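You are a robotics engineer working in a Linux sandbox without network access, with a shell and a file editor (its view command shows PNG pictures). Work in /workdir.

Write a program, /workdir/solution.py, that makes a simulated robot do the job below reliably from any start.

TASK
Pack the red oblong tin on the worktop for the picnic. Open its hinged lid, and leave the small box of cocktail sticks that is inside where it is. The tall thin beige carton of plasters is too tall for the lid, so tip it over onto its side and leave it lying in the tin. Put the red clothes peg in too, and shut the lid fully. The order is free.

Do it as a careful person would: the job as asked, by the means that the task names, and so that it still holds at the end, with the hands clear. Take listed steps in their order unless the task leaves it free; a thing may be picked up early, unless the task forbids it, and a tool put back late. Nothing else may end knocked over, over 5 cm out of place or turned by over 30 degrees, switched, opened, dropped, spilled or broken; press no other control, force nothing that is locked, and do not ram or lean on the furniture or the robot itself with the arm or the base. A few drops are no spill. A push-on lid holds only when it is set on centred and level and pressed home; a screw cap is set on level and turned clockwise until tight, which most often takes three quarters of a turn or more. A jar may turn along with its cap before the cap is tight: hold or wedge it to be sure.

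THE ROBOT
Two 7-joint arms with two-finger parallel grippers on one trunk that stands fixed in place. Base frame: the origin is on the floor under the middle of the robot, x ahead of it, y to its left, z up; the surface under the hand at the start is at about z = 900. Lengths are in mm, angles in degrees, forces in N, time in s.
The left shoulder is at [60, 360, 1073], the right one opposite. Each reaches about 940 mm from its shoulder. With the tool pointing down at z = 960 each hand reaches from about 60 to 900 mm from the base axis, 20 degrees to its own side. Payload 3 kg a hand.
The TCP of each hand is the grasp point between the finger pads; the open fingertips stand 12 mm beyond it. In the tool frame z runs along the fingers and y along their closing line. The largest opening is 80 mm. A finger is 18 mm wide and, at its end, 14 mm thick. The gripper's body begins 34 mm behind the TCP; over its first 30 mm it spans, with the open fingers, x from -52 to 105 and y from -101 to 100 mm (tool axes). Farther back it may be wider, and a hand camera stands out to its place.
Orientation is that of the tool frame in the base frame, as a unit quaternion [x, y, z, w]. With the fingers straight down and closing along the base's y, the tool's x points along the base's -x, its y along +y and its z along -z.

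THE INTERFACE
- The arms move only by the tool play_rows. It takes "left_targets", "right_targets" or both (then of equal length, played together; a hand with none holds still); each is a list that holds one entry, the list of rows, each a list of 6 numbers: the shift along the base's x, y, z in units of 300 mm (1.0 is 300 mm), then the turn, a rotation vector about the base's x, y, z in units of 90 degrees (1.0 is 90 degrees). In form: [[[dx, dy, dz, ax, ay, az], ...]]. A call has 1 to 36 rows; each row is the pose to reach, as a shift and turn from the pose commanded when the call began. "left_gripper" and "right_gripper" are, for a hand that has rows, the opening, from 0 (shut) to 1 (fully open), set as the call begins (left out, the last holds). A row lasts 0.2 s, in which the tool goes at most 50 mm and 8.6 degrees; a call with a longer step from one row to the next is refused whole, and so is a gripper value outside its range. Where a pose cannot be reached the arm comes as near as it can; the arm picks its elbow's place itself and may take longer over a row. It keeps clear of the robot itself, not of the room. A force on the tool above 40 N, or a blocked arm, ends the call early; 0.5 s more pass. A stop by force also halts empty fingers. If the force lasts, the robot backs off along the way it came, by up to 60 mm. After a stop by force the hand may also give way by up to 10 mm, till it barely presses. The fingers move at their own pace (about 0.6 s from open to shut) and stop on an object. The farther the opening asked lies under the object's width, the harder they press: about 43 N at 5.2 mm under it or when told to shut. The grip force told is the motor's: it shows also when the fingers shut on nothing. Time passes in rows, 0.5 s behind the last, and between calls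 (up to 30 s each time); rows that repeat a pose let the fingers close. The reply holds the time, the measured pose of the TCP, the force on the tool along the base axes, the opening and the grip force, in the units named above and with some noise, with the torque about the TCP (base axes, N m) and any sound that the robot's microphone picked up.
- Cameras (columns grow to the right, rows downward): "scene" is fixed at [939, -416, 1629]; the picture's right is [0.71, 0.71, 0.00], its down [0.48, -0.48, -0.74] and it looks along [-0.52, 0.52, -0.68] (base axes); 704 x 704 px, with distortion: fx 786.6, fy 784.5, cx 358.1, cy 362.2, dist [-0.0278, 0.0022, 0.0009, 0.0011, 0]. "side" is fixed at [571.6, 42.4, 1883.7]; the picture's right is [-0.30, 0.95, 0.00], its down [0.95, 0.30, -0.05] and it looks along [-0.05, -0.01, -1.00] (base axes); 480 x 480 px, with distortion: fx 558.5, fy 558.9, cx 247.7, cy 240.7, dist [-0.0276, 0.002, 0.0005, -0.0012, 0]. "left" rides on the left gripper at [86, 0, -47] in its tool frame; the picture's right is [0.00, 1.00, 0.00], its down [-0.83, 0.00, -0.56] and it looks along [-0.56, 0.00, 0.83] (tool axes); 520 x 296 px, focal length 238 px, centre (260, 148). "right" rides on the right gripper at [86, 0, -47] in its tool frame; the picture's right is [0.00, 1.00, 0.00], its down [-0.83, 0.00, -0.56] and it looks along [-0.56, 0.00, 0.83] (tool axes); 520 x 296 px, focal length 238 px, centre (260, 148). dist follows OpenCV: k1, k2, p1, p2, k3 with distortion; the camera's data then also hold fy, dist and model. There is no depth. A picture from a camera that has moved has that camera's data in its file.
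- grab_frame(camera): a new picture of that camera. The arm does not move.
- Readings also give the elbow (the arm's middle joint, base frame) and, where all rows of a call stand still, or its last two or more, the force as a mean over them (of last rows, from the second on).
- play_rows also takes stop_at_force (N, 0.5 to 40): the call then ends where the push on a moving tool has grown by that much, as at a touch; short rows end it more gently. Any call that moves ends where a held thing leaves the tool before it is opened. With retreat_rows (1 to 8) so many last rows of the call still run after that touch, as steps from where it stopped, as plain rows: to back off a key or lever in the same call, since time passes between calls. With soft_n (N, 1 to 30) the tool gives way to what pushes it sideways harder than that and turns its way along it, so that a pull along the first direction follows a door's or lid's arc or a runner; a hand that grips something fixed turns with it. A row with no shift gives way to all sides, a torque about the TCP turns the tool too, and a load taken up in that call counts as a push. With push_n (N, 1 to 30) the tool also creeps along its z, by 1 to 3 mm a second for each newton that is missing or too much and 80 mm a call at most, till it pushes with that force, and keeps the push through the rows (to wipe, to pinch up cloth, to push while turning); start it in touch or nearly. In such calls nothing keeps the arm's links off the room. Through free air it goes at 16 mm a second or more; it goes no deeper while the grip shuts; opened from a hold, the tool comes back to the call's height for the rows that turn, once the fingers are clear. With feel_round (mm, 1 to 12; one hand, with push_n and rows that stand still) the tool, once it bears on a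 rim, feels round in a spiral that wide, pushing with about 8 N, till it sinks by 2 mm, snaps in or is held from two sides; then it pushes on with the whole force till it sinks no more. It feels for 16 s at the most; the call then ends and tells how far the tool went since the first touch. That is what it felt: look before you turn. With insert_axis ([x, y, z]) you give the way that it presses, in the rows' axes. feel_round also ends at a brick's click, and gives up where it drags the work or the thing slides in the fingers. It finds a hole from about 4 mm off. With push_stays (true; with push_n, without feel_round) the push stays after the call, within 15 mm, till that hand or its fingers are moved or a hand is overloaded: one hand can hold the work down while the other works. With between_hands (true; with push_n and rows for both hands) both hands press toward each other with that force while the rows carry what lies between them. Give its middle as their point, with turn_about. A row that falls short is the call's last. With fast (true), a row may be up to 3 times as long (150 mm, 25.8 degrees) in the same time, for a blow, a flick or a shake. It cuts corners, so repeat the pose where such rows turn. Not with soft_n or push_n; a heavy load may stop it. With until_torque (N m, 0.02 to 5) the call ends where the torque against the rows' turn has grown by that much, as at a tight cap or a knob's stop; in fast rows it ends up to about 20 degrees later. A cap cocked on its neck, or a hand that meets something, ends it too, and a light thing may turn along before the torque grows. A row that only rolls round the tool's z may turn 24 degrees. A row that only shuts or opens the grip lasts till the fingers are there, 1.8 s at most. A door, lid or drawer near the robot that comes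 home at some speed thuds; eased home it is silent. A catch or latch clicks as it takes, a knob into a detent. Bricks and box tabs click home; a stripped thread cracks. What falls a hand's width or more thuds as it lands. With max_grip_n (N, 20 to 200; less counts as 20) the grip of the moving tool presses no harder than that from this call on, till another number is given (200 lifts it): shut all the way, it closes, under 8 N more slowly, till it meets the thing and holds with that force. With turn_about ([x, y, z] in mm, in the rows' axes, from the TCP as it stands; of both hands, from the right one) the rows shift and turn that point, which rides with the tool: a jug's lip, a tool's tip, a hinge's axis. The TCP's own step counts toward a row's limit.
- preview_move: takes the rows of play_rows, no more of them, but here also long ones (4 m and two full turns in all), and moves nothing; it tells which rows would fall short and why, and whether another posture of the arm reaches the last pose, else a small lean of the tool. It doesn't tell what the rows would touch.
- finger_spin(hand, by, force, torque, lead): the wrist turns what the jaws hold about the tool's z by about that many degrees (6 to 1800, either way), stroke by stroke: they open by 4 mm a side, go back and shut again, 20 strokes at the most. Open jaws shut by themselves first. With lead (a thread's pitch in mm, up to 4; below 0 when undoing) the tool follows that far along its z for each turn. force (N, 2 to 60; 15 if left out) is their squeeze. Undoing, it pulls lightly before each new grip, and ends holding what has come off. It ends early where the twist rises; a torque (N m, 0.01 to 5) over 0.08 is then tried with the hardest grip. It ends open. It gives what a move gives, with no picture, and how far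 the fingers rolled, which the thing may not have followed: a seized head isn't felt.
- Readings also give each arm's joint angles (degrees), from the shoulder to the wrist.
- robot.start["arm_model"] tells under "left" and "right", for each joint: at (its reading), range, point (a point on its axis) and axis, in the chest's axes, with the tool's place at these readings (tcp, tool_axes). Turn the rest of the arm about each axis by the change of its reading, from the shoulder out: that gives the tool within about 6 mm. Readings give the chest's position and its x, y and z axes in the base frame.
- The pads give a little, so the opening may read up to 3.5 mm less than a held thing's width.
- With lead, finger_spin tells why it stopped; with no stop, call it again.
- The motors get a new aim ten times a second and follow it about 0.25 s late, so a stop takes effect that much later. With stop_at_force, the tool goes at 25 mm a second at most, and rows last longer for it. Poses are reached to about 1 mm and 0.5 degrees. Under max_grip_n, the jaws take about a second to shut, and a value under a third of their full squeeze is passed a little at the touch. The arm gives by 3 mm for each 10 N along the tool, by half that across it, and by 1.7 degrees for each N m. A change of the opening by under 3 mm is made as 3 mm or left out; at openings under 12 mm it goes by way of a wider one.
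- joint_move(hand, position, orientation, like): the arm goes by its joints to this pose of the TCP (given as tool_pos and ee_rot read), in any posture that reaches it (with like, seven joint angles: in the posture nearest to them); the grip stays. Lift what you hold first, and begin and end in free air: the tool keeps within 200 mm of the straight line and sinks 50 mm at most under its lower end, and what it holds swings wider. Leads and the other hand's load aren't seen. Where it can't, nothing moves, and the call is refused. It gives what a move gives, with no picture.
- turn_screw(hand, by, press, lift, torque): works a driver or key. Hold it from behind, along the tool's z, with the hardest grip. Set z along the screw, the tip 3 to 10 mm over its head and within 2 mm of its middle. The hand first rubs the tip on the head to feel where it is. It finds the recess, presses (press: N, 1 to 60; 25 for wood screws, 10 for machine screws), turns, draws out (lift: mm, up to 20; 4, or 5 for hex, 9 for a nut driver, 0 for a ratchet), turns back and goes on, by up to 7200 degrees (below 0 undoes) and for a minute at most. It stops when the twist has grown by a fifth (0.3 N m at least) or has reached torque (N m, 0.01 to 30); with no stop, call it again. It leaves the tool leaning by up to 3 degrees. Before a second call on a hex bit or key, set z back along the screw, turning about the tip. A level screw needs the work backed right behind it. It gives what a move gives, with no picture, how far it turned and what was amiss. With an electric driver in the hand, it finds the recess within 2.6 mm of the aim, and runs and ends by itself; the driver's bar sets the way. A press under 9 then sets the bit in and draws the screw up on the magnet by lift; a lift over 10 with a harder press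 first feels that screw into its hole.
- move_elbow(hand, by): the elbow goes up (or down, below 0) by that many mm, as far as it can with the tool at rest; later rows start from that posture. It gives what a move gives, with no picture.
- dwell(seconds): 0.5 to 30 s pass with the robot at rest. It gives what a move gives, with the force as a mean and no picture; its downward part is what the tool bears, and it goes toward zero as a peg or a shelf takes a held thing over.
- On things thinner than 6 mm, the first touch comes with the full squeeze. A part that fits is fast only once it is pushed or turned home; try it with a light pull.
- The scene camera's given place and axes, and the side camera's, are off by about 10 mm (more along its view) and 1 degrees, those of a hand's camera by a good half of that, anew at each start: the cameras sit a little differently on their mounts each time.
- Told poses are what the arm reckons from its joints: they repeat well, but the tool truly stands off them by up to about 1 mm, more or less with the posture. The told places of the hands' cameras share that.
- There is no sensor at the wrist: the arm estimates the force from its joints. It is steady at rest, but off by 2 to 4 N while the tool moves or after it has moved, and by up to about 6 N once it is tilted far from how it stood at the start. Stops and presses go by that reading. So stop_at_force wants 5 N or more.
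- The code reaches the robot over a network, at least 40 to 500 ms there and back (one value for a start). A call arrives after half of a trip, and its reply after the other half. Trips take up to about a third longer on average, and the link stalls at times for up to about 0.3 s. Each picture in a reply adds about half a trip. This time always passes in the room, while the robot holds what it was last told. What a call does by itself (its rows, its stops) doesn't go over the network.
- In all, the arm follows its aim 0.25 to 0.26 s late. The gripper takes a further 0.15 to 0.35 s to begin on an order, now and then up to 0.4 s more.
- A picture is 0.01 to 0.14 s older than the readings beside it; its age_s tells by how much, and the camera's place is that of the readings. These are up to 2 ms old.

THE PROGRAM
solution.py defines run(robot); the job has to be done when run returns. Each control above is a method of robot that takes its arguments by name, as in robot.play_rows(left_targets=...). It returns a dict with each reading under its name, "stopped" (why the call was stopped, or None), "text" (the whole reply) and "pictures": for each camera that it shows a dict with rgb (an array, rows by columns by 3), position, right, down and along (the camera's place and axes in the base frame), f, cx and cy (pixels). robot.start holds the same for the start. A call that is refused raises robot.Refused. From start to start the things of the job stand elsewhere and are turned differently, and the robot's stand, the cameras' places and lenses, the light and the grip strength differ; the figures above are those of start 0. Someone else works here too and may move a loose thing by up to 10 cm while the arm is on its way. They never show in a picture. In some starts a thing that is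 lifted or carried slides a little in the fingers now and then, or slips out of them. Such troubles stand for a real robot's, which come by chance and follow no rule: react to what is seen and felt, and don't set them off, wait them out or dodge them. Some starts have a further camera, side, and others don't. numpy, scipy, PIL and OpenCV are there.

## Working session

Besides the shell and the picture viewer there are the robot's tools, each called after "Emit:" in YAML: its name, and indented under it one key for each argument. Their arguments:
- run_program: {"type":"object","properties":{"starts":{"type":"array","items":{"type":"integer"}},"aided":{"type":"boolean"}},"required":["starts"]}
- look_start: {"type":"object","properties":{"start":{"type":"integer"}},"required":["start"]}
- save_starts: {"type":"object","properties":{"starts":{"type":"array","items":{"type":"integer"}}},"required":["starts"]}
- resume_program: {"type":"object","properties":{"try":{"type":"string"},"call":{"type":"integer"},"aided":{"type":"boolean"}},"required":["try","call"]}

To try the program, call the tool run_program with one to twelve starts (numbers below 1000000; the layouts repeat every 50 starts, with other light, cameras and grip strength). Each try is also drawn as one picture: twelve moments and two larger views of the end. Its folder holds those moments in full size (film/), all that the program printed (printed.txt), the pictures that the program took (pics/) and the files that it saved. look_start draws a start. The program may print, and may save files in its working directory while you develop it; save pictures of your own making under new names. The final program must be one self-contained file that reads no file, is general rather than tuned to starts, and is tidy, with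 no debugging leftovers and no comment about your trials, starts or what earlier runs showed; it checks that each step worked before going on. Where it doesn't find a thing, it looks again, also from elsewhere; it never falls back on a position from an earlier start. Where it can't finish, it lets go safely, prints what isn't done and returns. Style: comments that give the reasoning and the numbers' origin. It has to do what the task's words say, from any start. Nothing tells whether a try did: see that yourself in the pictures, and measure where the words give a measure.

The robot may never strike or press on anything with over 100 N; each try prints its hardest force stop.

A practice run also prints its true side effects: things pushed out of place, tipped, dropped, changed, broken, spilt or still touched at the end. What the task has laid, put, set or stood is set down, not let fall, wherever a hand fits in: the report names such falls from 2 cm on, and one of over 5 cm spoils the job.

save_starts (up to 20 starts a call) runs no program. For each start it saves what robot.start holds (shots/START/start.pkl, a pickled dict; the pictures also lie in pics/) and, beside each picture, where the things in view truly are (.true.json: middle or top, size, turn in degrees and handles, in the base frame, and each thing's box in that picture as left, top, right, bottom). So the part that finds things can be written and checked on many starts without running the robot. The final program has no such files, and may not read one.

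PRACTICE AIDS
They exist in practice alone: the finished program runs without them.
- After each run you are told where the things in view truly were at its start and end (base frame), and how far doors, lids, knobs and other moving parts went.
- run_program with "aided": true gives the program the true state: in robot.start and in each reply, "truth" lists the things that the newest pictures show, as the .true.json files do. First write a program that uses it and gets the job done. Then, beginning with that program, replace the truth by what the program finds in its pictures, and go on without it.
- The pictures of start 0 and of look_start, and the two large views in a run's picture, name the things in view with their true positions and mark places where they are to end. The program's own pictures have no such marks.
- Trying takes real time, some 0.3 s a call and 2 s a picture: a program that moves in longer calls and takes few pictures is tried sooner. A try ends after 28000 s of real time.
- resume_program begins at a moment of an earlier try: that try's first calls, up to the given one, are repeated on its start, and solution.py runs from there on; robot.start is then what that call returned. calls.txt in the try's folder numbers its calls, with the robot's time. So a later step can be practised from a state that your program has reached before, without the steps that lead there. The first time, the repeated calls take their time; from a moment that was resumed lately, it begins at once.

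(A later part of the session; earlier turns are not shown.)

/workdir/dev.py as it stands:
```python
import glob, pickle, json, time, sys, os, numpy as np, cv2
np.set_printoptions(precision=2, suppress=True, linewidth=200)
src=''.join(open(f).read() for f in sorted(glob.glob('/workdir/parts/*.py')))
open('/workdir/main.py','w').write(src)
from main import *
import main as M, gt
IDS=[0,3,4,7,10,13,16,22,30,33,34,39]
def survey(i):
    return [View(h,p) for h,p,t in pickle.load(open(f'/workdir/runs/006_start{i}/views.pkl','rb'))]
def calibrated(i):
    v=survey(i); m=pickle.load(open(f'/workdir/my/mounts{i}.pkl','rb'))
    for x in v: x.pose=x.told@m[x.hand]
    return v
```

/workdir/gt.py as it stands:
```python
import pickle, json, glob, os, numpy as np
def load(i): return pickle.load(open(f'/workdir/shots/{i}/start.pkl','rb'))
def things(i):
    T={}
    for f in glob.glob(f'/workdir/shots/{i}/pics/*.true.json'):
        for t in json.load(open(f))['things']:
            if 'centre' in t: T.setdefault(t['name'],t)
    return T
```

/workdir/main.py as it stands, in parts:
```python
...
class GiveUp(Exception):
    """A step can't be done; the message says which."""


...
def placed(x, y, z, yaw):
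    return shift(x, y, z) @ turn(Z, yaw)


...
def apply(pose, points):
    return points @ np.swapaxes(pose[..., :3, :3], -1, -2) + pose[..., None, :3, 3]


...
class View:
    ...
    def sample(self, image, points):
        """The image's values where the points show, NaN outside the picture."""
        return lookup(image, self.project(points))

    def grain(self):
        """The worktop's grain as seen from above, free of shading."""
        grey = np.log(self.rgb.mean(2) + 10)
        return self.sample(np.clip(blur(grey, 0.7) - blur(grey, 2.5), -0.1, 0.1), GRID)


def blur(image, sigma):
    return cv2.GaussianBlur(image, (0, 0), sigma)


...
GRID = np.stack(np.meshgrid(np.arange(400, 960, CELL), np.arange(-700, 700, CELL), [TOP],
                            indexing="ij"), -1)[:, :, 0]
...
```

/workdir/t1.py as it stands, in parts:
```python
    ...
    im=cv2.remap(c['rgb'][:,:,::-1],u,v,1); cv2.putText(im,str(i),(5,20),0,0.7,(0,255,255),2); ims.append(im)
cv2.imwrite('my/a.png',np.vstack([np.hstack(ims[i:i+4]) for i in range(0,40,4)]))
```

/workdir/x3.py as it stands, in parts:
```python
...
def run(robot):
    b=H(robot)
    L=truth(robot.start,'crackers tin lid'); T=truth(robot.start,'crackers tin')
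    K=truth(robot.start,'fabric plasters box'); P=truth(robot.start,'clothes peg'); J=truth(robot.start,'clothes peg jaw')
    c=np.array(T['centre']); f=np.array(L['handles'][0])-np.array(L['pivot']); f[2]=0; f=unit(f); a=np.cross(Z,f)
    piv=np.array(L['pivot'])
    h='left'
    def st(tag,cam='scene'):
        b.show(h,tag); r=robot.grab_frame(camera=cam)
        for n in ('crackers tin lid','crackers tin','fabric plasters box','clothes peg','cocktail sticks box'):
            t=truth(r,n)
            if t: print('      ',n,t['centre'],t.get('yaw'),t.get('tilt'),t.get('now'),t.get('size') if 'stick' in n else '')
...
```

```bash
cd /workdir && cut -c1-200 runs/005_start5/printed.txt | sed -n '60,130p' | grep -v "tin lid\|clothes peg\|sticks"
```

```text
       crackers tin [595.0, 24.0, 940.0] -81.0 0 None 
       fabric plasters box [601.0, 321.0, 935.0] -76.0 90 None 
pre2 t 48.2 p [ 591.8  318.3 1029.7] err [-9.4 -2.  -8.3] 0.5 F [0.1, 0.4, 0.3] T [-0.24, 0.11, 0.08] w 50.2 0.1 None
       crackers tin [595.0, 24.0, 940.0] -81.0 0 None 
       fabric plasters box [601.0, 321.0, 935.0] -76.0 90 None 
held t 52.3 p [591.8 317.4 949.7] err [-9.4 -2.9 -8.3] 0.4 F [0.0, -1.3, 2.5] T [0.06, -0.01, 0.01] w 24.2 20.7 None
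       crackers tin [595.0, 24.0, 940.0] -81.0 0 None 
       fabric plasters box [601.0, 320.0, 935.0] -76.0 90 None 
over t 58.3 p [ 573.6   64.3 1049. ] err [-9.5 -3.2 -8. ] 0.5 F [-0.3, -0.9, 1.9] T [0.04, 0.07, -0.06] w 24.2 21.5 None
       crackers tin [595.0, 24.0, 940.0] -81.0 0 None 
       fabric plasters box [583.0, 66.0, 1034.0] -110.0 90 None 
in t 61.4 p [ 574.    65.2 1028.7] err [0. 0. 0.] 0.0 F [0.0, -1.8, 1.6] T [0.29, -0.05, 0.02] w 24.2 21.2 stopped in row 4 (left hand): the force on the tool changed by as much as was asked; the comm
       crackers tin [595.0, 24.0, 940.0] -81.0 0 None 
       fabric plasters box [583.0, 67.0, 1014.0] -167.0 92 None 
packed t 65.7 p [ 582.6   67.4 1191.6] err [-0.5 -0.1 -0.4] 0.6 F [-1.3, 0.3, 0.5] T [-0.1, -0.11, 0.11] w 35.4 0.0 None
       crackers tin [595.0, 24.0, 940.0] -81.0 0 None 
       fabric plasters box [582.0, 48.0, 969.0] -174.0 142 None 
pre peg t 72.3 p [ 630.8 -186.8  977. ] err [0.2 0.3 0. ] 0.3 F [1.5, -0.5, -1.3] T [0.23, 0.07, 0.21] w 35.4 0.1 None
       crackers tin [595.0, 24.0, 940.0] -81.0 0 None 
       fabric plasters box [582.0, 48.0, 969.0] -174.0 142 None 
at peg t 75.4 p [ 630.5 -187.3  916.6] err [-0.1 -0.2 -0.4] 0.3 F [-0.6, -2.1, 0.0] T [0.43, -0.23, 0.17] w 35.4 0.1 None
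       crackers tin [595.0, 24.0, 940.0] -81.0 0 None 
       fabric plasters box [582.0, 48.0, 969.0] -174.0 142 None 
held t 77.6 p [ 630.7 -187.   916.9] err [ 0.1  0.1 -0.1] 0.3 F [-0.6, -1.9, 0.2] T [0.35, -0.2, 0.14] w 0.0 14.6 None
       crackers tin [595.0, 24.0, 940.0] -81.0 0 None 
       fabric plasters box [582.0, 48.0, 969.0] -174.0 142 None 
over t 82.1 p [ 596.    18.6 1190.1] err [ 0.3 -0.2  0.1] 0.4 F [2.0, -1.6, -1.5] T [0.37, 0.1, 0.13] w 0.0 14.9 None
       crackers tin [595.0, 24.0, 940.0] -81.0 0 None 
       fabric plasters box [582.0, 48.0, 969.0] -174.0 142 None 
in t 85.8 p [600.5  20.9 992.7] err [0. 0. 0.] 0.0 F [1.7, -1.9, -0.9] T [0.32, 0.11, 0.18] w 0.0 14.2 stopped in row 5 (right hand): the force on the tool changed by as much as was asked; the command
       crackers tin [595.0, 24.0, 940.0] -81.0 0 None 
       fabric plasters box [582.0, 54.0, 969.0] -171.0 140 None 
open t 87.7 p [599.5  21.  993.5] err [-1.   0.1  0.8] 0.3 F [3.0, -1.6, 1.3] T [0.31, 0.19, 0.13] w 29.9 0.0 None
       crackers tin [592.0, 26.0, 940.0] -81.0 0 None 
       fabric plasters box [578.0, 69.0, 969.0] -162.0 141 None 
```

```bash
cd /workdir && cat > t3.py <<'E'
from dev import *
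ims=[]
g=np.stack(np.meshgrid(np.arange(-110,110,.5),np.arange(-90,90,.5),[0],indexing='ij'),-1)[:,:,0]
for i,k in ((0,6),(30,7),(3,6)):
    t=gt.things(i)['crackers tin']; v=calibrated(i)[k]
    P=placed(*t['centre'][:2],990,t['yaw'])
    im=np.nan_to_num(np.stack([v.sample(v.rgb[...,c],apply(P,g)) for c in(2,1,0)],-1)).astype(np.uint8).copy()
    for s in range(-100,101,10):
        im[(s+110)*2,::4]=255
        if abs(s)<90: im[::4,(s+90)*2]=255
    ims.append(im)
top=np.hstack(ims)
maps=[]
for i in (0,30,16,3):
    V=calibrated(i); G=[v.grain() for v in V]
    best=np.zeros(GRID.shape[:2])
    for a,b in itertools.combinations(G,2):
        ok=np.isfinite(a+b); a=np.where(ok,a,0); b=np.where(ok,b,0)
        n=blur(a*b,4)/np.sqrt(blur(a*a,4)*blur(b*b,4)+1e-9)
        best=np.maximum(best,n*(blur(ok*1.,4)>.9))
    maps.append(np.clip(best*255,0,255).astype(np.uint8)[:,80:620])
m=np.vstack([np.hstack(maps[:2]),np.hstack(maps[2:])])
cv2.imwrite('my/a.png',np.vstack([top,np.repeat(m[...,None],3,2)]))
E
python3 t3.py
```

```text
(no output)
```

View /workdir/my/a.png

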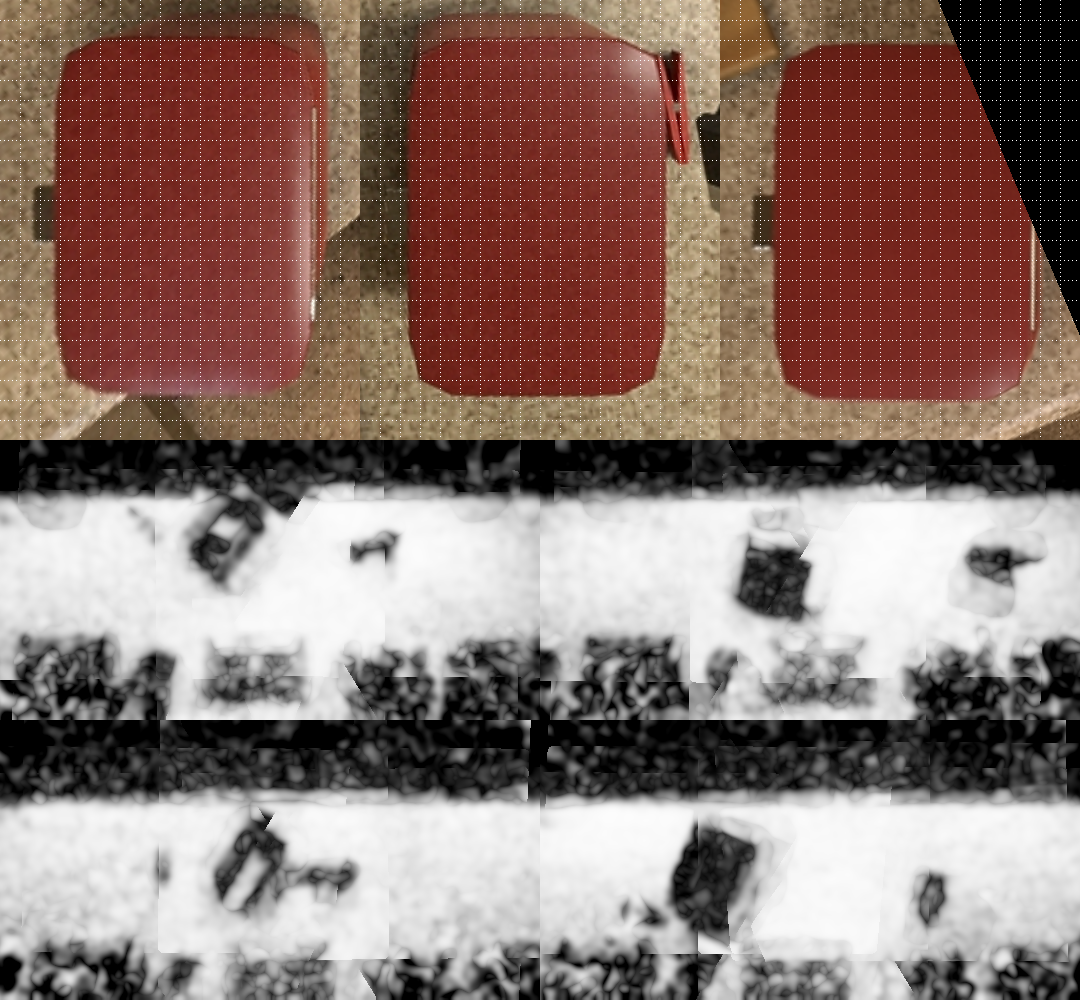

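```bash
cd /workdir && cat > parts/10_base.py <<'E'
"""Pack the picnic tin: carton of plasters on its side, clothes peg, lid shut."""
import itertools
from collections import namedtuple

import cv2
import numpy as np
from scipy import ndimage
from scipy.optimize import least_squares
from scipy.spatial.transform import Rotation

X, Y, Z = np.eye(3)
TOP = 900.0                     # the worktop's height, from the task
SIDE = {"left": 1, "right": -1}


class GiveUp(Exception):
    """A step can't be done; the message says which."""


# ---------------------------------------------------------------- geometry
# A pose is a 4 x 4 matrix in mm. These functions also take and give stacks.

inverse = np.linalg.inv


def shift(x=0.0, y=0.0, z=0.0):
    place = np.stack(np.broadcast_arrays(x, y, z), -1)
    pose = np.tile(np.eye(4), (*place.shape[:-1], 1, 1))
    pose[..., :3, 3] = place
    return pose


def turn(axis, degrees):
    shape = np.shape(degrees)
    pose = shift(np.zeros(shape))
    rotation = Rotation.from_rotvec(np.outer(np.radians(degrees), axis))
    pose[..., :3, :3] = rotation.as_matrix().reshape(*shape, 3, 3)
    return pose


def placed(x, y, z, yaw):
    return shift(x, y, z) @ turn(Z, yaw)


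def heading(pose):
    return np.degrees(np.arctan2(pose[..., 1, 0], pose[..., 0, 0]))


def apply(pose, points):
    return points @ np.swapaxes(pose[..., :3, :3], -1, -2) + pose[..., None, :3, 3]


def unit(v):
    return v / np.maximum(np.linalg.norm(v, axis=-1, keepdims=True), 1e-9)


def grid(*axes):
    return np.array(list(itertools.product(*axes)), float)


def cuboid(size):
    return grid(*[(-s / 2, s / 2) for s in size])


def prism(quarter, low, high):
    """Corners of an upright prism, from a quarter of its symmetric outline."""
    return np.array([(x * i, y * j, z) for x, y in quarter for i, j, z in grid((-1, 1), (-1, 1), (low, high))])


def mismatch(a, b, points):
    """How far the points lie apart at most between two poses."""
    return np.linalg.norm(apply(a, points) - apply(b, points), axis=-1).max(-1)


E
cat > parts/20_things.py <<'E'
# ------------------------------------------------------------ the things
# Sizes are measured on the things; where they stand is always found afresh.

# The tin's frame lies on the worktop under its middle, with x toward the tab.
TIN_OUTLINE = [(65, 45), (64, 63), (59.5, 80.5), (41.5, 89), (20, 90)]
RIM, LID_TOP, FLOOR = 80.0, 88.5, 4.0
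BODY, LID = prism(TIN_OUTLINE, 0, RIM), prism(TIN_OUTLINE, RIM, LID_TOP)
HINGE = shift(-65.5, 0, 82)
OPEN = 103.0                    # the hinge's stop is at 105 degrees

# A loose thing's frame lies at its middle, with z up and y along the line on
# which the fingers shut. The carton's size thus tells how it stands.
UPRIGHT, ON_SIDE, FLAT = (70, 25, 110), (110, 25, 70), (110, 70, 25)
STICKS = (75, 40, 25)
PEG = (72, 20, 11)              # x runs from the jaws to the spread handles
PEG_SHAPE = np.array([(x, y * j, z) for x, y in ((-36, 3.5), (0, 8.5), (36, 12))
                      for j, z in grid((-1, 1), (-5.5, 5.5))])

Thing = namedtuple("Thing", "pose size")


def lid_pose(tin, angle):
    return tin @ HINGE @ turn(-Y, angle) @ inverse(HINGE)


def shape_of(size):
    return PEG_SHAPE if size == PEG else cuboid(size)


def solid(thing):
    return apply(thing.pose, shape_of(thing.size))


E
cat > parts/30_view.py <<'E'
# ------------------------------------------------------------------ seeing

CAMERA = shift(86, 0, -47)      # in the tool frame; from the task, as are its axes
CAMERA[:3, :3] = unit(np.array([(0, 1, 0), (-0.83, 0, -0.56), (-0.56, 0, 0.83)])).T

CELL = 2.0                      # a map of the worktop's plane within the arms' reach
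MAP = grid(np.arange(400, 960, CELL), np.arange(-660, 660, CELL), [TOP]).reshape(-1, 660, 3)


def blur(image, sigma):
    return cv2.GaussianBlur(image, (0, 0), sigma)


def lookup(image, pixels):
    values = ndimage.map_coordinates(image, pixels.reshape(-1, 2).T[::-1], order=1, cval=np.nan)
    return values.reshape(pixels.shape[:-1])


class View:
    """A hand camera's picture with the camera's pose (x right, y down, z along)."""

    def __init__(self, hand, picture, opening):
        self.hand, self.opening = hand, opening
        self.rgb = np.asarray(picture["rgb"], np.float32)
        self.f = picture["f"]
        self.centre = np.array([picture["cx"], picture["cy"]]) - 0.5
        self.told = shift(*picture["position"])
        self.told[:3, :3] = np.transpose([picture[k] for k in ("right", "down", "along")])
        self.pose = self.told
        self.tool = self.told @ inverse(CAMERA)

    def project(self, points):
        local = (points - self.pose[:3, 3]) @ self.pose[:3, :3]
        return self.f * local[..., :2] / np.maximum(local[..., 2:], 1.0) + self.centre

    def on_plane(self, pixels, z):
        rays = np.column_stack([(pixels - self.centre) / self.f, np.ones(len(pixels))])
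        rays = rays @ self.pose[:3, :3].T
        return self.pose[:3, 3] + rays * (z - self.pose[2, 3]) / rays[:, 2:]

    def sample(self, image, points):
        """The image's values where the points show, NaN outside the picture."""
        return lookup(image, self.project(points))

    def covered(self, solids, margin=0):
        """The pixels that these convex solids take up, and a margin round them."""
        mask = np.zeros(self.rgb.shape[:2], np.uint8)
        for points in solids:
            pixels = np.clip(self.project(points), -9999, 9999).round().astype(np.int32)
            cv2.fillConvexPoly(mask, cv2.convexHull(pixels), 1)
        return cv2.dilate(mask, np.ones((2 * margin + 1,) * 2)) > 0

    def without(self, image, solids=()):
        """The image with NaN where the fingers or these solids are."""
        gap = self.opening / 2
        finger = np.vstack([grid((-9, 9), (gap, gap + 14), [12]), grid((-11, 11), (gap, gap + 28), [-34])])
        fingers = [apply(self.tool, finger * (1, s, 1)) for s in (-1, 1)]
        return np.where(self.covered([*fingers, *solids], 3), np.nan, image)

    def grain(self):
        """The worktop's speckle on the map, free of shading."""
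        grey = np.log(self.rgb.mean(2) + 10)
        return self.sample(np.clip(blur(grey, 0.7) - blur(grey, 2.5), -0.1, 0.1), MAP)

    def tint(self, sigma):
        """Brightness, red over green and green over blue, as logarithms and relative
        to the picture's median (the worktop), which takes out light and colour cast."""
        r, g, b = np.moveaxis(np.log(blur(self.rgb, sigma) + 4), 2, 0)
        return [c - np.median(c) for c in (g, r - g, g - b)]


def red(view):
    """0 to 1. Oranges, wood and warm shadows lack blue as well, which red paint doesn't."""
    r, g, b = np.moveaxis(blur(view.rgb, 0.6), 2, 0)
    return np.clip((r - 2 * g + b) / (r + g + b + 20) / 0.2, 0, 1)


def green(view):
    r, g, b = np.moveaxis(blur(view.rgb, 0.6), 2, 0)
    return np.clip((g - r + 0.2 * (g - b)) / (r + g + b + 20) / 0.15, 0, 1)


def beige(view):
    """0 to 1. The card is some 6 % pinker than the worktop, its labels 15 % less yellow."""
    _, redder, yellower = view.tint(1.0)
    pink = redder - 0.45 * yellower
    other = cv2.dilate(np.uint8(pink > 0.25), np.ones((3, 3))) > 0
    return np.where(other, 0, np.clip(np.maximum(pink / 0.06, -yellower / 0.15), 0, 1))


def match_grain(a, b, search, half=12):
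    """Pairs of map places at which two pictures show the same patch of grain."""
    rim = half + search
    whole = ndimage.minimum_filter(np.isfinite(a + b), 2 * half + 1)
    a, b = np.nan_to_num(a), np.nan_to_num(b)
    pairs = []
    for i, j in itertools.product(*[range(rim, n - rim, 14) for n in a.shape]):
        if not whole[i, j]:
            continue
        score = cv2.matchTemplate(b[i - rim:i + rim + 1, j - rim:j + rim + 1],
                                  a[i - half:i + half + 1, j - half:j + half + 1], cv2.TM_CCOEFF_NORMED)
        _, best, _, (c, r) = cv2.minMaxLoc(score)
        if best > 0.5 and 0 < r < 2 * search and 0 < c < 2 * search:
            peak = [k - search + (lo - hi) / (2 * (lo + hi - 2 * best) - 1e-9)      # a parabola's top
                    for k, (lo, hi) in ((r, score[[r - 1, r + 1], c]), (c, score[r, [c - 1, c + 1]]))]
            pairs.append([MAP[i, j], MAP[i, j] + CELL * np.array([*peak, 0])])
    return np.array(pairs).reshape(-1, 2, 3)


def calibrate(views):
    """Each hand camera's true pose relative to its told one.

    The mounts are off by some 6 mm and 0.6 degrees, but the hands' own poses are
    good to 1 mm. So the right mounts are those with which all pictures put each
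    patch of the worktop's grain at one place."""
    def mount(params):
        found = {}
        for hand, p in zip(SIDE, params.reshape(2, 6)):
            found[hand] = shift(*6 * p[:3])
            found[hand][:3, :3] = Rotation.from_rotvec(0.6 * p[3:], degrees=True).as_matrix()
        for view in views:
            view.pose = view.told @ found[view.hand]
        return found

    def misfit(params):
        mount(params)
        apart = [(a.on_plane(pa, TOP) - b.on_plane(pb, TOP))[:, :2].ravel() for a, b, pa, pb in matches]
        return np.concatenate(apart + [0.3 * params])

    params = np.zeros(12)
    for search, outlier_mm in ((14, 3.0), (3, 0.7)):
        matches = []
        for (a, grain_a), (b, grain_b) in itertools.combinations([(v, v.grain()) for v in views], 2):
            pairs = match_grain(grain_a, grain_b, search)
            matches.append((a, b, a.project(pairs[:, 0]), b.project(pairs[:, 1])))
        params = least_squares(misfit, params, loss="cauchy", f_scale=outlier_mm).x
    return mount(params)


def free_strip(views):
    """The x of the worktop's front edge and of the row of crockery at its back.

    Between them the grain agrees from picture to picture nearly all along."""
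    agree = np.zeros(MAP.shape[:2])
    for a, b in itertools.combinations([v.grain() for v in views], 2):
        both = np.isfinite(a + b)
        a, b = np.where(both, a, 0), np.where(both, b, 0)
        agree = np.maximum(agree, blur(a * b, 4) / np.sqrt(blur(a * a, 4) * blur(b * b, 4) + 1e-9))
    bare = (agree[:, abs(MAP[0, :, 1]) < 520] > 0.7).mean(1)
    runs, _ = ndimage.label(bare > 0.68)
    if not runs.any():
        raise GiveUp("the worktop wasn't made out")
    xs = MAP[runs == np.bincount(runs[runs > 0]).argmax(), 0, 0]
    return xs[0], xs[-1]


E
cat > dev.py <<'E'
import glob, pickle, json, time, sys, os, numpy as np, cv2
np.set_printoptions(precision=2, suppress=True, linewidth=200)
src=''.join(open(f).read() for f in sorted(glob.glob('/workdir/parts/*.py'))).rstrip()+'\n'
open('/workdir/main.py','w').write(src)
from main import *
import main as M, gt
IDS=[0,3,4,7,10,13,16,22,30,33,34,39]
def survey(i):
    return [View(h,p,80) for h,p,t in pickle.load(open(f'/workdir/runs/006_start{i}/views.pkl','rb'))]
def calibrated(i):
    v=survey(i); m=pickle.load(open(f'/workdir/my/mounts{i}.pkl','rb'))
    for x in v: x.pose=x.told@m[x.hand]
    return v
def true_scene(i):
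    T=gt.things(i); t=T['crackers tin']; c=T['fabric plasters box']; p=T['clothes peg']; j=T['clothes peg jaw']
    pc=(np.array(p['centre'])+j['centre'])/2
    return placed(*t['centre'][:2],TOP,t['yaw']-90), Thing(placed(*c['centre'],c['yaw']),UPRIGHT), Thing(placed(pc[0],pc[1],905.5,p['yaw']),PEG)
def draw(v,solids,img=None,sc=1):
    im=np.ascontiguousarray(v.rgb[...,::-1].astype(np.uint8)) if img is None else np.repeat(np.nan_to_num(np.clip(img,0,1)*255,nan=100).astype(np.uint8)[...,None],3,2)
    im=cv2.resize(im,None,fx=sc,fy=sc,interpolation=cv2.INTER_LINEAR)
    for s in solids:
        cv2.polylines(im,[cv2.convexHull(np.round(np.clip((v.project(s)+.5)*sc-.5,-9999,9999)*8).astype(np.int32))],True,(0,255,0),1,cv2.LINE_AA,3)
    return im
def sheet(ims,cols,out='my/a.png'):
    H=max(i.shape[0] for i in ims); W=max(i.shape[1] for i in ims)
    ims=[cv2.copyMakeBorder(i,0,H-i.shape[0],0,W-i.shape[1],0) for i in ims]
    while len(ims)%cols: ims.append(ims[0]*0)
    cv2.imwrite(out,np.vstack([np.hstack(ims[i:i+cols]) for i in range(0,len(ims),cols)]))
def err(a,b,sym=360):
    d=a[:3,3]-b[:3,3]; return '(%.1f %.1f %.1f°)'%(d[0],d[1],(heading(a)-heading(b)+sym/2)%sym-sym/2)
E
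cat > t3.py <<'E'
from dev import *
for i in IDS:
    V=calibrated(i); e=[t['centre'][0] for n,t in gt.things(i).items() if n in('juice glass',)]
    print(i,free_strip(V),e)
ims=[]
for i,k in ((0,3),(3,0),(34,7),(22,1)):
    v=calibrated(i)[k]; tin,c,p=true_scene(i)
    S=[apply(tin,np.vstack([BODY,LID])),solid(c),solid(p)]
    ims+=[draw(v,S),draw(v,[],v.without(red(v))),draw(v,[],beige(v))]
sheet(ims,3)
E
python3 t3.py
```

```text
0 (np.float64(520.0), np.float64(802.0)) [840.0]
3 (np.float64(566.0), np.float64(852.0)) []
4 (np.float64(520.0), np.float64(818.0)) []
7 (np.float64(566.0), np.float64(862.0)) []
10 (np.float64(518.0), np.float64(798.0)) []
13 (np.float64(604.0), np.float64(812.0)) []
16 (np.float64(566.0), np.float64(860.0)) []
22 (np.float64(518.0), np.float64(806.0)) []
30 (np.float64(520.0), np.float64(814.0)) []
33 (np.float64(520.0), np.float64(798.0)) []
34 (np.float64(520.0), np.float64(800.0)) []
39 (np.float64(516.0), np.float64(812.0)) []Traceback (most recent call last):
  File "/workdir/t3.py", line 7, in <module>
    v=calibrated(i)[k]; tin,c,p=true_scene(i)
                                ~~~~~~~~~~^^^
  File "/workdir/dev.py", line 15, in true_scene
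    T=gt.things(i); t=T['crackers tin']; c=T['fabric plasters box']; p=T['clothes peg']; j=T['clothes peg jaw']
                                                                                           ~^^^^^^^^^^^^^^^^^^^
KeyError: 'clothes peg jaw'
```

View /workdir/my/a.png

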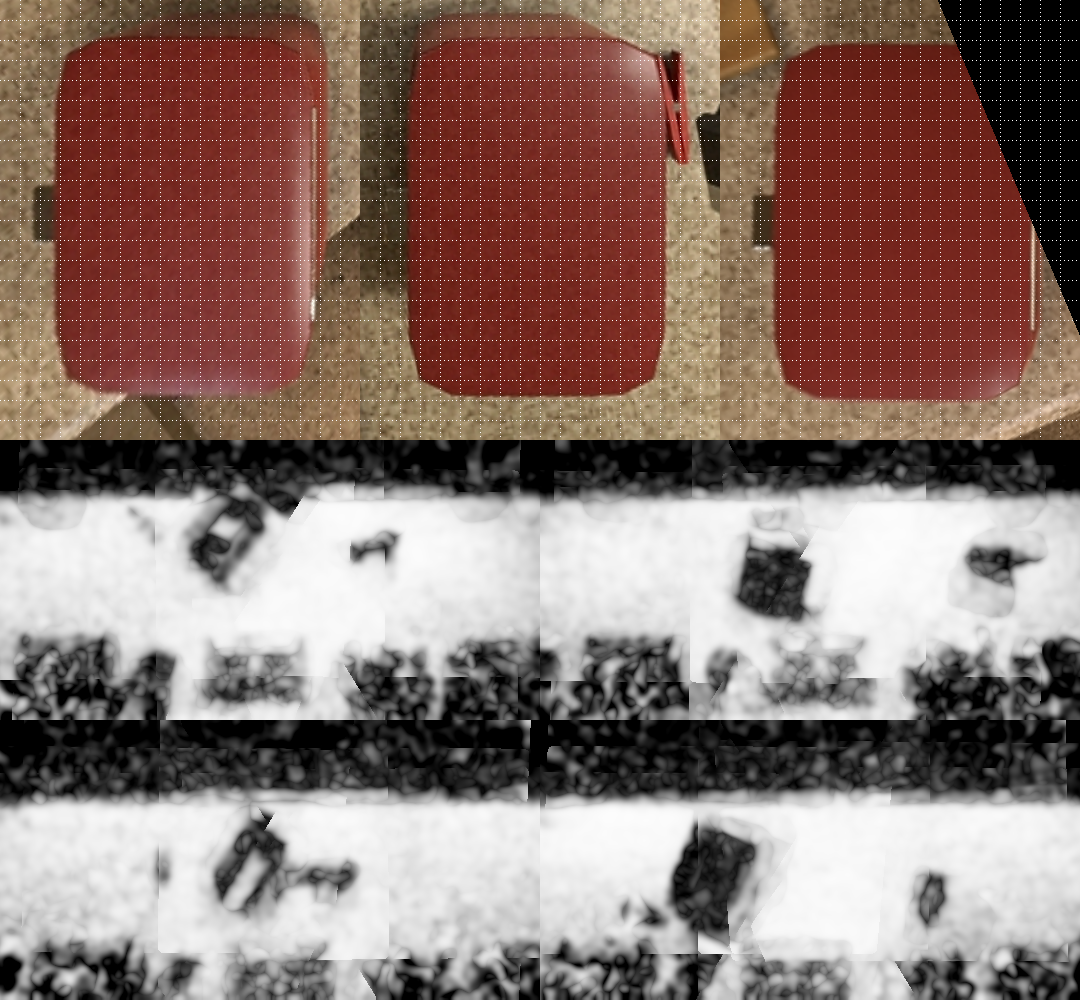

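```bash
cd /workdir && python3 - <<'E'
import re
s=open('dev.py').read()
s=s.replace("; j=T['clothes peg jaw']","").replace("pc=(np.array(p['centre'])+j['centre'])/2","pc=apply(placed(*p['centre'],p['yaw']),np.array([[0,-4.3,0]]))[0]")
open('dev.py','w').write(s)
s=open('parts/30_view.py').read()
i=s.index('    bare = (agree')
s=s[:i]+'''    bare = agree[:, abs(MAP[0, :, 1]) < 520] > 0.6
    front = np.argmax(bare.mean(1) > 0.5) + 2       # the window blurs each border by 4 mm or so
    depths = np.cumprod(bare[front + 5:], 0).sum(0) * CELL + 10
    # Shorter runs end at the things of the job, longer ones pass between the crockery.
    if np.mean(depths > 200) < 0.25:
        raise GiveUp("the worktop wasn't made out")
    return MAP[front, 0, 0], MAP[front, 0, 0] + np.percentile(depths[depths > 200], 25)


'''
s=s.replace("Between them the grain agrees from picture to picture nearly all along.","Only on bare worktop does the grain agree from picture to picture.")
open('parts/30_view.py','w').write(s)
E
python3 t3.py; python3 - <<'E'
import gt,json,glob,pickle
T={}
for h,p,t in pickle.load(open('/workdir/runs/006_start0/views.pkl','rb')):
    for x in t or []: T.setdefault(x['name'],x)
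for n,t in T.items(): print(n,t.get('centre',t.get('top')),t.get('size'),t.get('yaw'))
E
```

```text
0 (np.float64(518.0), np.float64(800.0)) [840.0]
3 (np.float64(560.0), np.float64(854.0)) []
4 (np.float64(516.0), np.float64(816.0)) []
7 (np.float64(564.0), np.float64(856.0)) []
10 (np.float64(508.0), np.float64(798.0)) []
13 (np.float64(510.0), np.float64(826.0)) []
16 (np.float64(558.0), np.float64(854.0)) []
22 (np.float64(504.0), np.float64(798.0)) []
30 (np.float64(514.0), np.float64(798.0)) []
33 (np.float64(516.0), np.float64(793.0)) []
34 (np.float64(510.0), np.float64(810.0)) []
39 (np.float64(504.0), np.float64(814.0)) []
crackers tin lid [595.0, -84.0, 985.0] None None
fabric plasters box [614.0, 203.0, 955.0] [70.0, 25.0, 110.0] -73.0
clothes peg [568.0, -247.0, 905.0] [72.0, 8.0, 11.0] 43.0
crackers tin [595.0, -84.0, 940.0] [180.0, 130.0, 80.0] 142.0
milk jug [840.0, 202.0, 955.0] [122.0, 86.0, 111.0] 130.0
orange half [860.0, 10.0, 929.0] [70.0, 70.0, 36.0] 0.0
fruit board [860.0, -30.0, 905.0] [120.0, 190.0, 11.0] 0.0
clothes peg jaw [573.0, -254.0, 905.0] None None
teaspoon [850.0, 300.0, 904.0] [135.0, 26.0, 8.0] 10.0
yellow mug [826.0, 408.0, 948.0] [115.0, 78.0, 95.0] 150.0
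blue mug [819.0, 534.0, 948.0] [115.0, 78.0, 95.0] -160.0
juice glass [840.0, -220.0, 945.0] [70.0, 67.0, 90.0] 0.0
egg [824.0, -348.0, 931.0] [43.0, 43.0, 56.0] 0.0
egg tray [850.0, -400.0, 921.0] [164.0, 112.0, 42.0] -90.0
tumbler [830.0, -580.0, 955.0] [68.0, 65.0, 110.0] 0.0
```

View /workdir/my/a.png

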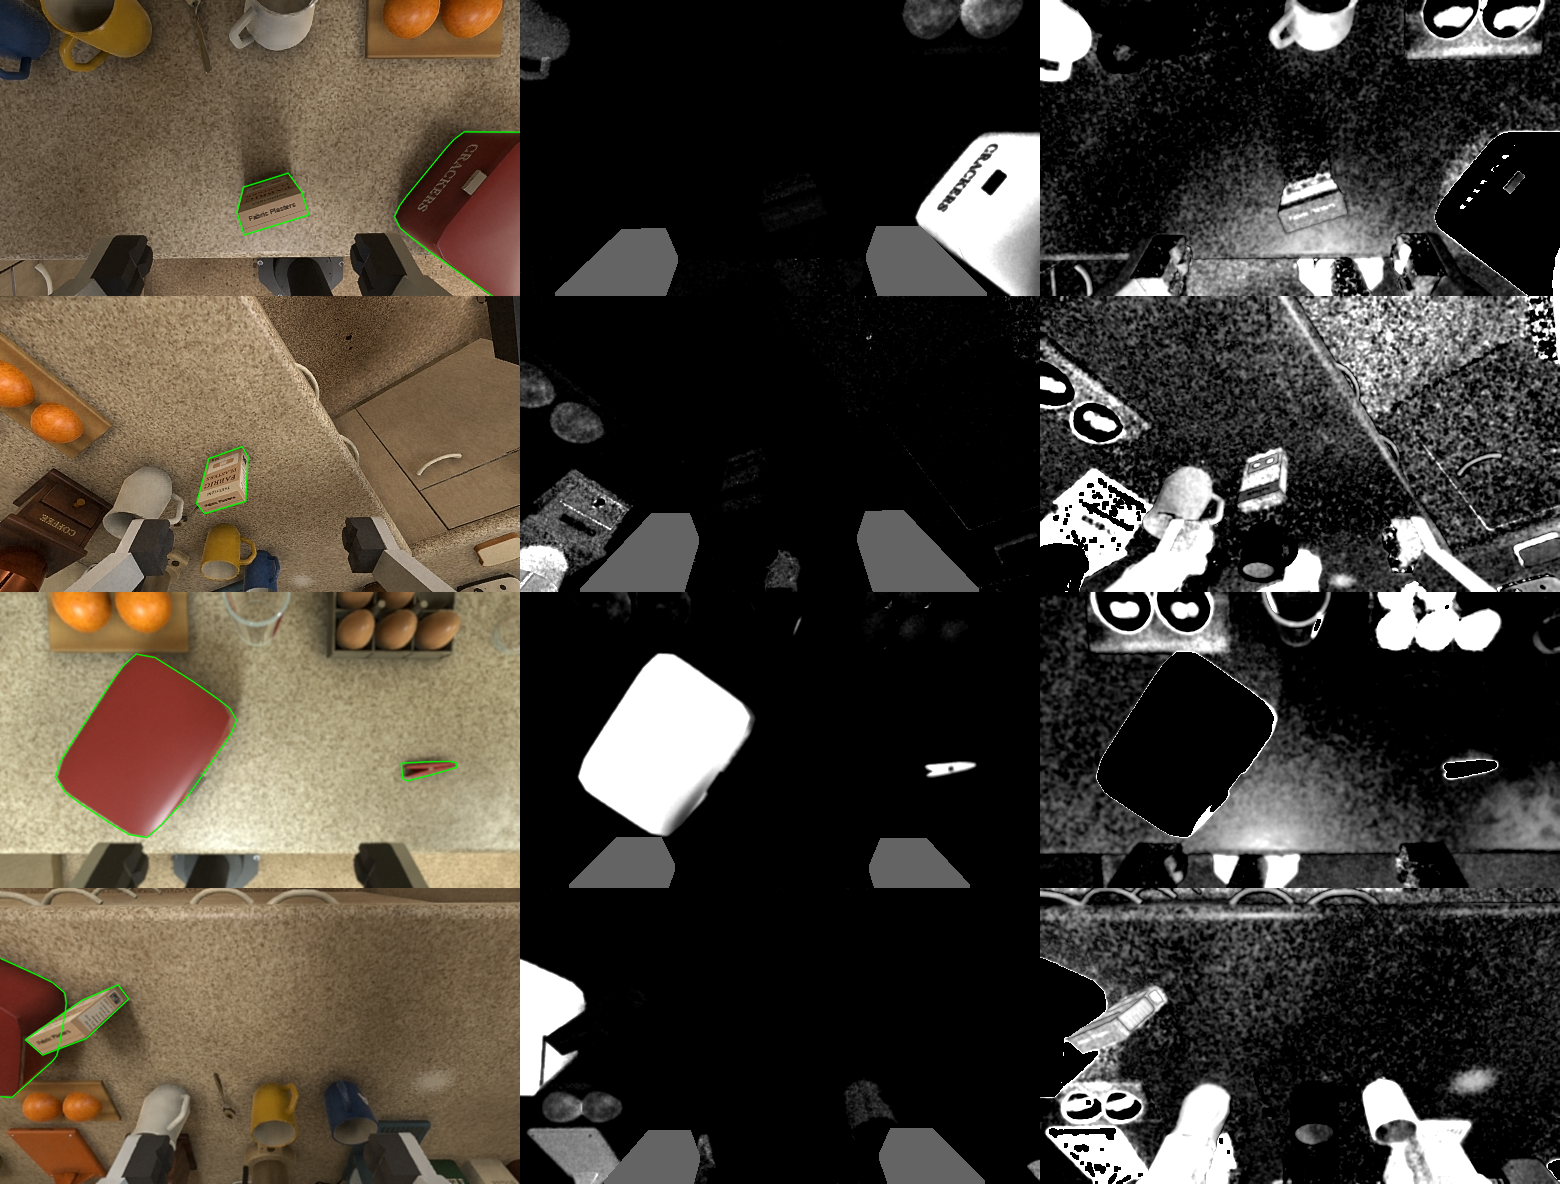

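```bash
cd /workdir && python3 - <<'E'
s=open('parts/30_view.py').read()
i=s.index('def lookup('); j=s.index('class View')
s=s[:i]+'''def lookup(image, pixels):
    """The image's values at these pixel places, NaN outside it."""
    places = np.float32(np.clip(pixels, -9, 9999)).reshape(len(pixels), -1, 2)
    values = cv2.remap(image, places, None, cv2.INTER_LINEAR, borderValue=(np.nan,) * 4)
    return values.reshape(pixels.shape[:-1] + image.shape[2:])


'''+s[j:]
i=s.index('    def sample('); j=s.index('    def covered(')
s=s[:i]+s[j:]
i=s.index('    def covered('); j=s.index('def match_grain')
s=s[:i]+'''    def hidden(self, solids):
        """The pixels that the fingers or these convex solids take up, with a margin."""
        gap = self.opening / 2
        finger = np.vstack([grid((-9, 9), (gap, gap + 14), [12]), grid((-11, 11), (gap, gap + 28), [-34])])
        mask = np.zeros(self.rgb.shape[:2], np.uint8)
        for points in [apply(self.tool, finger), apply(self.tool, finger * (1, -1, 1)), *solids]:
            pixels = np.clip(self.project(points), -9999, 9999).round().astype(np.int32)
            cv2.fillConvexPoly(mask, cv2.convexHull(pixels), 1)
        return cv2.dilate(mask, np.ones((5, 5))) > 0

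    def grain(self):
        """The worktop's speckle on the map, free of shading."""
        grey = np.log(self.rgb.mean(2) + 10)
        return lookup(np.clip(blur(grey, 0.7) - blur(grey, 2.5), -0.1, 0.1), self.project(MAP))


# What sets each thing off from its surroundings, as layers of a picture that
# step by about 1 at its edge. Ratios and logarithms take out the light's strength.

def red_layers(view):
    """Oranges, wood and warm shadows lack blue as well as green; red paint lacks both alike."""
    r, g, b = np.moveaxis(view.rgb, 2, 0)
    return np.clip((r - 2 * g + b) / (r + g + b + 20) / 0.2, 0, 1.5)[..., None]


def tin_layers(view):
    """From above, the open tin shows only a thin red rim round its dark inside."""
    return np.dstack([red_layers(view), 0.7 * np.log(view.rgb[..., 1] + 20)])


def green_layers(view):
    r, g, b = np.moveaxis(view.rgb, 2, 0)
    return np.clip((g - r + 0.2 * (g - b)) / (r + g + b + 20) / 0.1, -0.5, 1.5)[..., None]


def card_layers(view):
    """The card is only some 6 % pinker than the worktop, so brightness has to help."""
    r, g, b = np.moveaxis(np.log(view.rgb + 10), 2, 0)
    return np.dstack([g / 0.35, ((r - g) - 0.45 * (g - b)) / 0.06])


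'''+s[j:]
open('parts/30_view.py','w').write(s)
E
cat > parts/40_find.py <<'E'
def search_tops(views, layers, size, top, area, hidden, count):
    """Likely poses of a box: where its top face's four edges show in the views.

    Each picture is laid flat at that height. Averaging the steps along an edge
    before taking their size cancels the worktop's speckle."""
    low, high = np.array(area, float)
    middle = (low + high) / 2
    images = [np.where(v.hidden(hidden)[..., None], np.nan, np.atleast_3d(blur(layers(v), 1.0))) for v in views]
    long, short = (round(s / CELL / 2) for s in size[:2])
    found = []
    for yaw in np.arange(0, 180, 6):
        frame = placed(*middle, top, yaw)
        span = abs(frame[:2, :2]) @ (high - low) / 2 + size[0] / 2 + 6
        xs, ys = (np.arange(-s, s, CELL) for s in span)
        points = apply(frame, np.stack(np.meshgrid(xs, ys, [0.0], indexing="ij"), -1)[:, :, 0])
        edges = 0
        for view, image in zip(views, images):
            flat = lookup(image, view.project(points))
            sides = []
            for axis, away, half in ((0, long, short), (1, short, long)):
                step = np.nan_to_num(np.roll(flat, 1, axis) - np.roll(flat, -1, axis))
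                step = cv2.blur(step, (2 * half - 1, 1) if axis == 0 else (1, 2 * half - 1))
                step = np.tanh(np.linalg.norm(np.atleast_3d(step), axis=2))
                sides += [np.roll(step, away, axis), np.roll(step, -away, axis)]
            edges = edges + np.array(sides)
        score = np.sqrt(edges).sum(0)       # the root favours four fair edges over one strong line
        score[((points[..., :2] < low) | (points[..., :2] > high)).any(-1)] = 0
        for i, j in np.argwhere((score == ndimage.maximum_filter(score, 9)) & (score > 0.7 * score.max())):
            found.append((score[i, j], *points[i, j, :2], yaw))
    best = []
    for _, x, y, yaw in sorted(found, reverse=True):
        if all(np.hypot(x - u, y - v) > 8 or abs((yaw - w + 90) % 180 - 90) > 15 for u, v, w in best):
            best.append((x, y, yaw))
            if len(best) == count:
                break
    return best


def fit(views, layers, model, start, scales, hidden=(), first_step=2.0):
    """The parameters near start with which a model's outline lies on edges in the views.

    model gives a list of convex solids for each of a stack of parameters; scales is the
    change of each that moves the outline by about 1 mm. Also gives how well the part
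    in view fits (0 to 1) and how many whole outlines that part comes to."""
    best = np.array(start, float)
    around = grid(*[range(-2, 3)] * len(best)) * scales
    along = np.linspace(0.06, 0.94, 16)[:, None]
    prepared = [(view, layers(view), view.hidden(hidden)) for view in views]
    for step in first_step / 2 ** np.arange(4):
        trials = best + step * around
        solids = model(*trials.T)
        score, seen, outlines = np.zeros(len(trials)), 1e-6, 0.0
        for view, image, mask in prepared:
            for points in solids:
                middle = points[len(trials) // 2]
                depth = ((middle - view.pose[:3, 3]) @ view.pose[:3, 2]).mean()
                if depth < 30:
                    continue
                reach = np.clip(step * view.f / depth, 1.3, 8)
                soft = np.where(mask[..., None], np.nan, np.atleast_3d(blur(image, 0.5 * reach)))
                hull = cv2.convexHull(np.float32(view.project(middle)), returnPoints=False)[:, 0]
                ends = view.project(points[:, hull])[:, :, None]
                edge = np.roll(ends, 1, 1) - ends
                across = reach * unit(edge[..., ::-1] * (1, -1))
                steps = lookup(soft, ends + along * edge + across) - lookup(soft, ends + along * edge - across)
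                visible = np.isfinite(steps[..., 0])
                mean = np.nansum(steps, 2) / np.maximum(visible.sum(2), 1)[..., None]
                lengths = np.linalg.norm(edge[len(trials) // 2, :, 0], axis=1)
                weights = lengths * visible[len(trials) // 2].mean(1)
                score += np.tanh(np.linalg.norm(mean, axis=2)) @ weights
                seen += weights.sum()
                outlines += weights.sum() / lengths.sum() / len(solids)
        best = trials[np.argmax(score)] if score.any() else best
    return best, score.max() / seen, outlines


E
cat > t3.py <<'E'
from dev import *
for i in IDS:
    V=calibrated(i); tin,c,p=true_scene(i); f,b=free_strip(V); area=((f,-560),(b,560))
    t0=time.time()
    C=search_tops(V,red_layers,(180,130),TOP+LID_TOP,area,[],2)
    r=[fit(V,tin_layers,lambda x,y,a:[apply(placed(x,y,TOP,a),np.vstack([BODY,LID]))],(x,y,a+90),(1,1,.6)) for x,y,a in C]
    q,s,o=max(r,key=lambda r:r[1]); T=placed(*q[:2],TOP,q[2]); t1=time.time()
    print(i,'tin',err(T,tin,180),'%.2f %.1f'%(s,o),'%.1fs'%(t1-t0),end=' | ')
    H=[apply(T,np.vstack([BODY,LID]))]
    res=[]
    for size in (UPRIGHT,ON_SIDE,FLAT):
        for st in search_tops(V,card_layers,size,TOP+size[2],area,H,3):
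            q,s,o=fit(V,card_layers,lambda x,y,a:[apply(placed(x,y,TOP+size[2]/2,a),cuboid(size))],st,(1,1,1.3),H)
            res.append((s,o,size,placed(*q[:2],0,q[2])))
    res.sort(key=lambda r:-r[0]); t2=time.time()
    print('carton',[(round(float(s),2),round(float(o),1),size[2],err(P,c.pose,180)) for s,o,size,P in res[:2]],'%.1fs'%(t2-t1),end=' | ')
    res=[]
    for x,y,a in search_tops(V,red_layers,(72,16),TOP+11,area,H,2):
        for fl in (0,180):
            q,s,o=fit(V,red_layers,lambda x,y,a:[apply(placed(x,y,TOP+5.5,a),PEG_SHAPE)],(x,y,a+fl),(1,1,1.6),H)
            res.append((s,o,placed(*q[:2],0,q[2])))
    res.sort(key=lambda r:-r[0])
    print('peg',[(round(float(s),2),round(float(o),1),err(P,p.pose)) for s,o,P in (res[0],res[-2])],'%.1fs'%(time.time()-t2))
E
python3 t3.py
```

```text
0 tin (-0.3 -0.4 0.0°) 0.65 4.4 4.5s | carton [(0.68, 5.0, 110, '(-0.3 -0.6 0.4°)'), (0.3, 7.4, 70, '(188.0 -236.3 -14.7°)')] 19.4s | peg [(0.55, 3.3, '(0.4 -1.1 -2.6°)'), (0.45, 3.3, '(2.0 -0.4 -169.0°)')] 3.7s
3 tin (-0.5 0.2 -0.6°) 0.70 5.0 4.8s | carton [(0.7, 4.7, 110, '(0.3 0.2 -0.6°)'), (0.6, 3.0, 25, '(67.2 -583.1 -48.1°)')] 20.0s | peg [(0.58, 2.5, '(0.9 0.3 2.0°)'), (0.51, 2.4, '(1.4 -2.0 170.4°)')] 4.2s
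4 tin (0.1 -0.5 0.5°) 0.58 4.1 5.8s | carton [(0.38, 7.2, 70, '(186.4 -403.6 13.5°)'), (0.36, 7.9, 70, '(187.2 -475.1 10.9°)')] 20.2s | peg [(0.59, 3.2, '(0.5 0.2 1.0°)'), (0.45, 3.2, '(-0.8 1.7 170.2°)')] 3.6s
7 tin (0.2 -0.5 -0.5°) 0.62 5.3 4.7s | carton [(0.64, 3.8, 110, '(0.7 0.1 0.3°)'), (0.47, 4.9, 25, '(123.2 -432.3 17.4°)')] 23.8s | peg [(0.55, 4.5, '(0.3 -0.8 -2.8°)'), (0.46, 4.4, '(-0.2 -2.3 -170.0°)')] 6.2s
10 tin (-0.6 -0.5 -0.4°) 0.57 5.7 6.2s | carton [(0.62, 4.6, 110, '(-0.7 0.2 -0.1°)'), (0.47, 4.9, 25, '(-57.6 -424.4 -1.9°)')] 25.9s | peg [(0.44, 5.7, '(-0.4 -0.7 4.4°)'), (0.4, 5.7, '(-3.1 0.4 170.8°)')] 5.9s
13 tin (-0.0 0.1 0.4°) 0.65 4.2 6.7s | carton [(0.41, 6.9, 70, '(224.5 -439.0 -85.3°)'), (0.36, 8.0, 70, '(224.8 -360.5 -85.3°)')] 28.6s | peg [(0.58, 2.5, '(1.7 -0.2 2.8°)'), (0.48, 2.5, '(-1.8 1.0 -172.4°)')] 6.2s
16 tin (-0.6 -0.6 -0.4°) 0.59 5.7 6.6s | carton [(0.76, 4.8, 110, '(-0.8 -0.2 0.3°)'), (0.34, 4.3, 110, '(-17.7 -0.0 -2.9°)')] 26.5s | peg [(0.5, 4.0, '(-0.1 0.7 -3.0°)'), (0.4, 4.0, '(-1.3 -2.1 169.8°)')] 5.7s
22 tin (-0.7 -0.1 -0.1°) 0.56 5.5 7.5s | carton [(0.64, 3.6, 110, '(-0.5 -1.1 0.4°)'), (0.53, 3.8, 25, '(168.0 -545.8 62.2°)')] 27.0s | peg [(0.51, 4.0, '(0.6 0.4 -1.0°)'), (0.41, 3.9, '(-1.7 1.4 169.0°)')] 4.7s
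30 tin (0.9 0.1 0.2°) 0.65 5.6 6.2s | carton [(0.47, 4.7, 25, '(-112.1 -457.3 0.4°)'), (0.45, 5.0, 25, '(-116.7 -481.6 -2.0°)')] 26.5s | peg [(0.49, 5.2, '(2.3 -0.4 3.2°)'), (0.41, 5.1, '(2.8 -2.2 170.4°)')] 4.8s
33 tin (-0.2 0.9 -0.2°) 0.59 4.5 5.9s | carton [(0.42, 3.8, 25, '(-156.5 -577.3 80.0°)'), (0.26, 7.5, 110, '(71.9 -375.6 5.5°)')] 27.7s | peg [(0.5, 3.3, '(-0.1 0.4 4.2°)'), (0.44, 3.2, '(-1.5 1.8 170.6°)')] 5.8s
34 tin (0.6 -1.1 -0.2°) 0.54 5.6 6.4s | carton [(0.32, 5.0, 25, '(263.1 -383.4 -55.2°)'), (0.31, 6.9, 25, '(260.8 -308.5 -47.9°)')] 27.3s | peg [(0.4, 3.8, '(1.6 2.4 -3.8°)'), (0.36, 3.7, '(-1.9 1.2 169.4°)')] 4.3s
39 tin (-0.4 -0.5 0.1°) 0.65 5.2 6.3s | carton [(0.62, 3.7, 25, '(146.7 -695.3 73.7°)'), (0.32, 7.2, 25, '(175.6 -342.4 53.0°)')] 24.4s | peg [(0.68, 3.1, '(0.0 -0.6 0.4°)'), (0.48, 3.0, '(1.2 -0.7 169.2°)')] 5.0s
```

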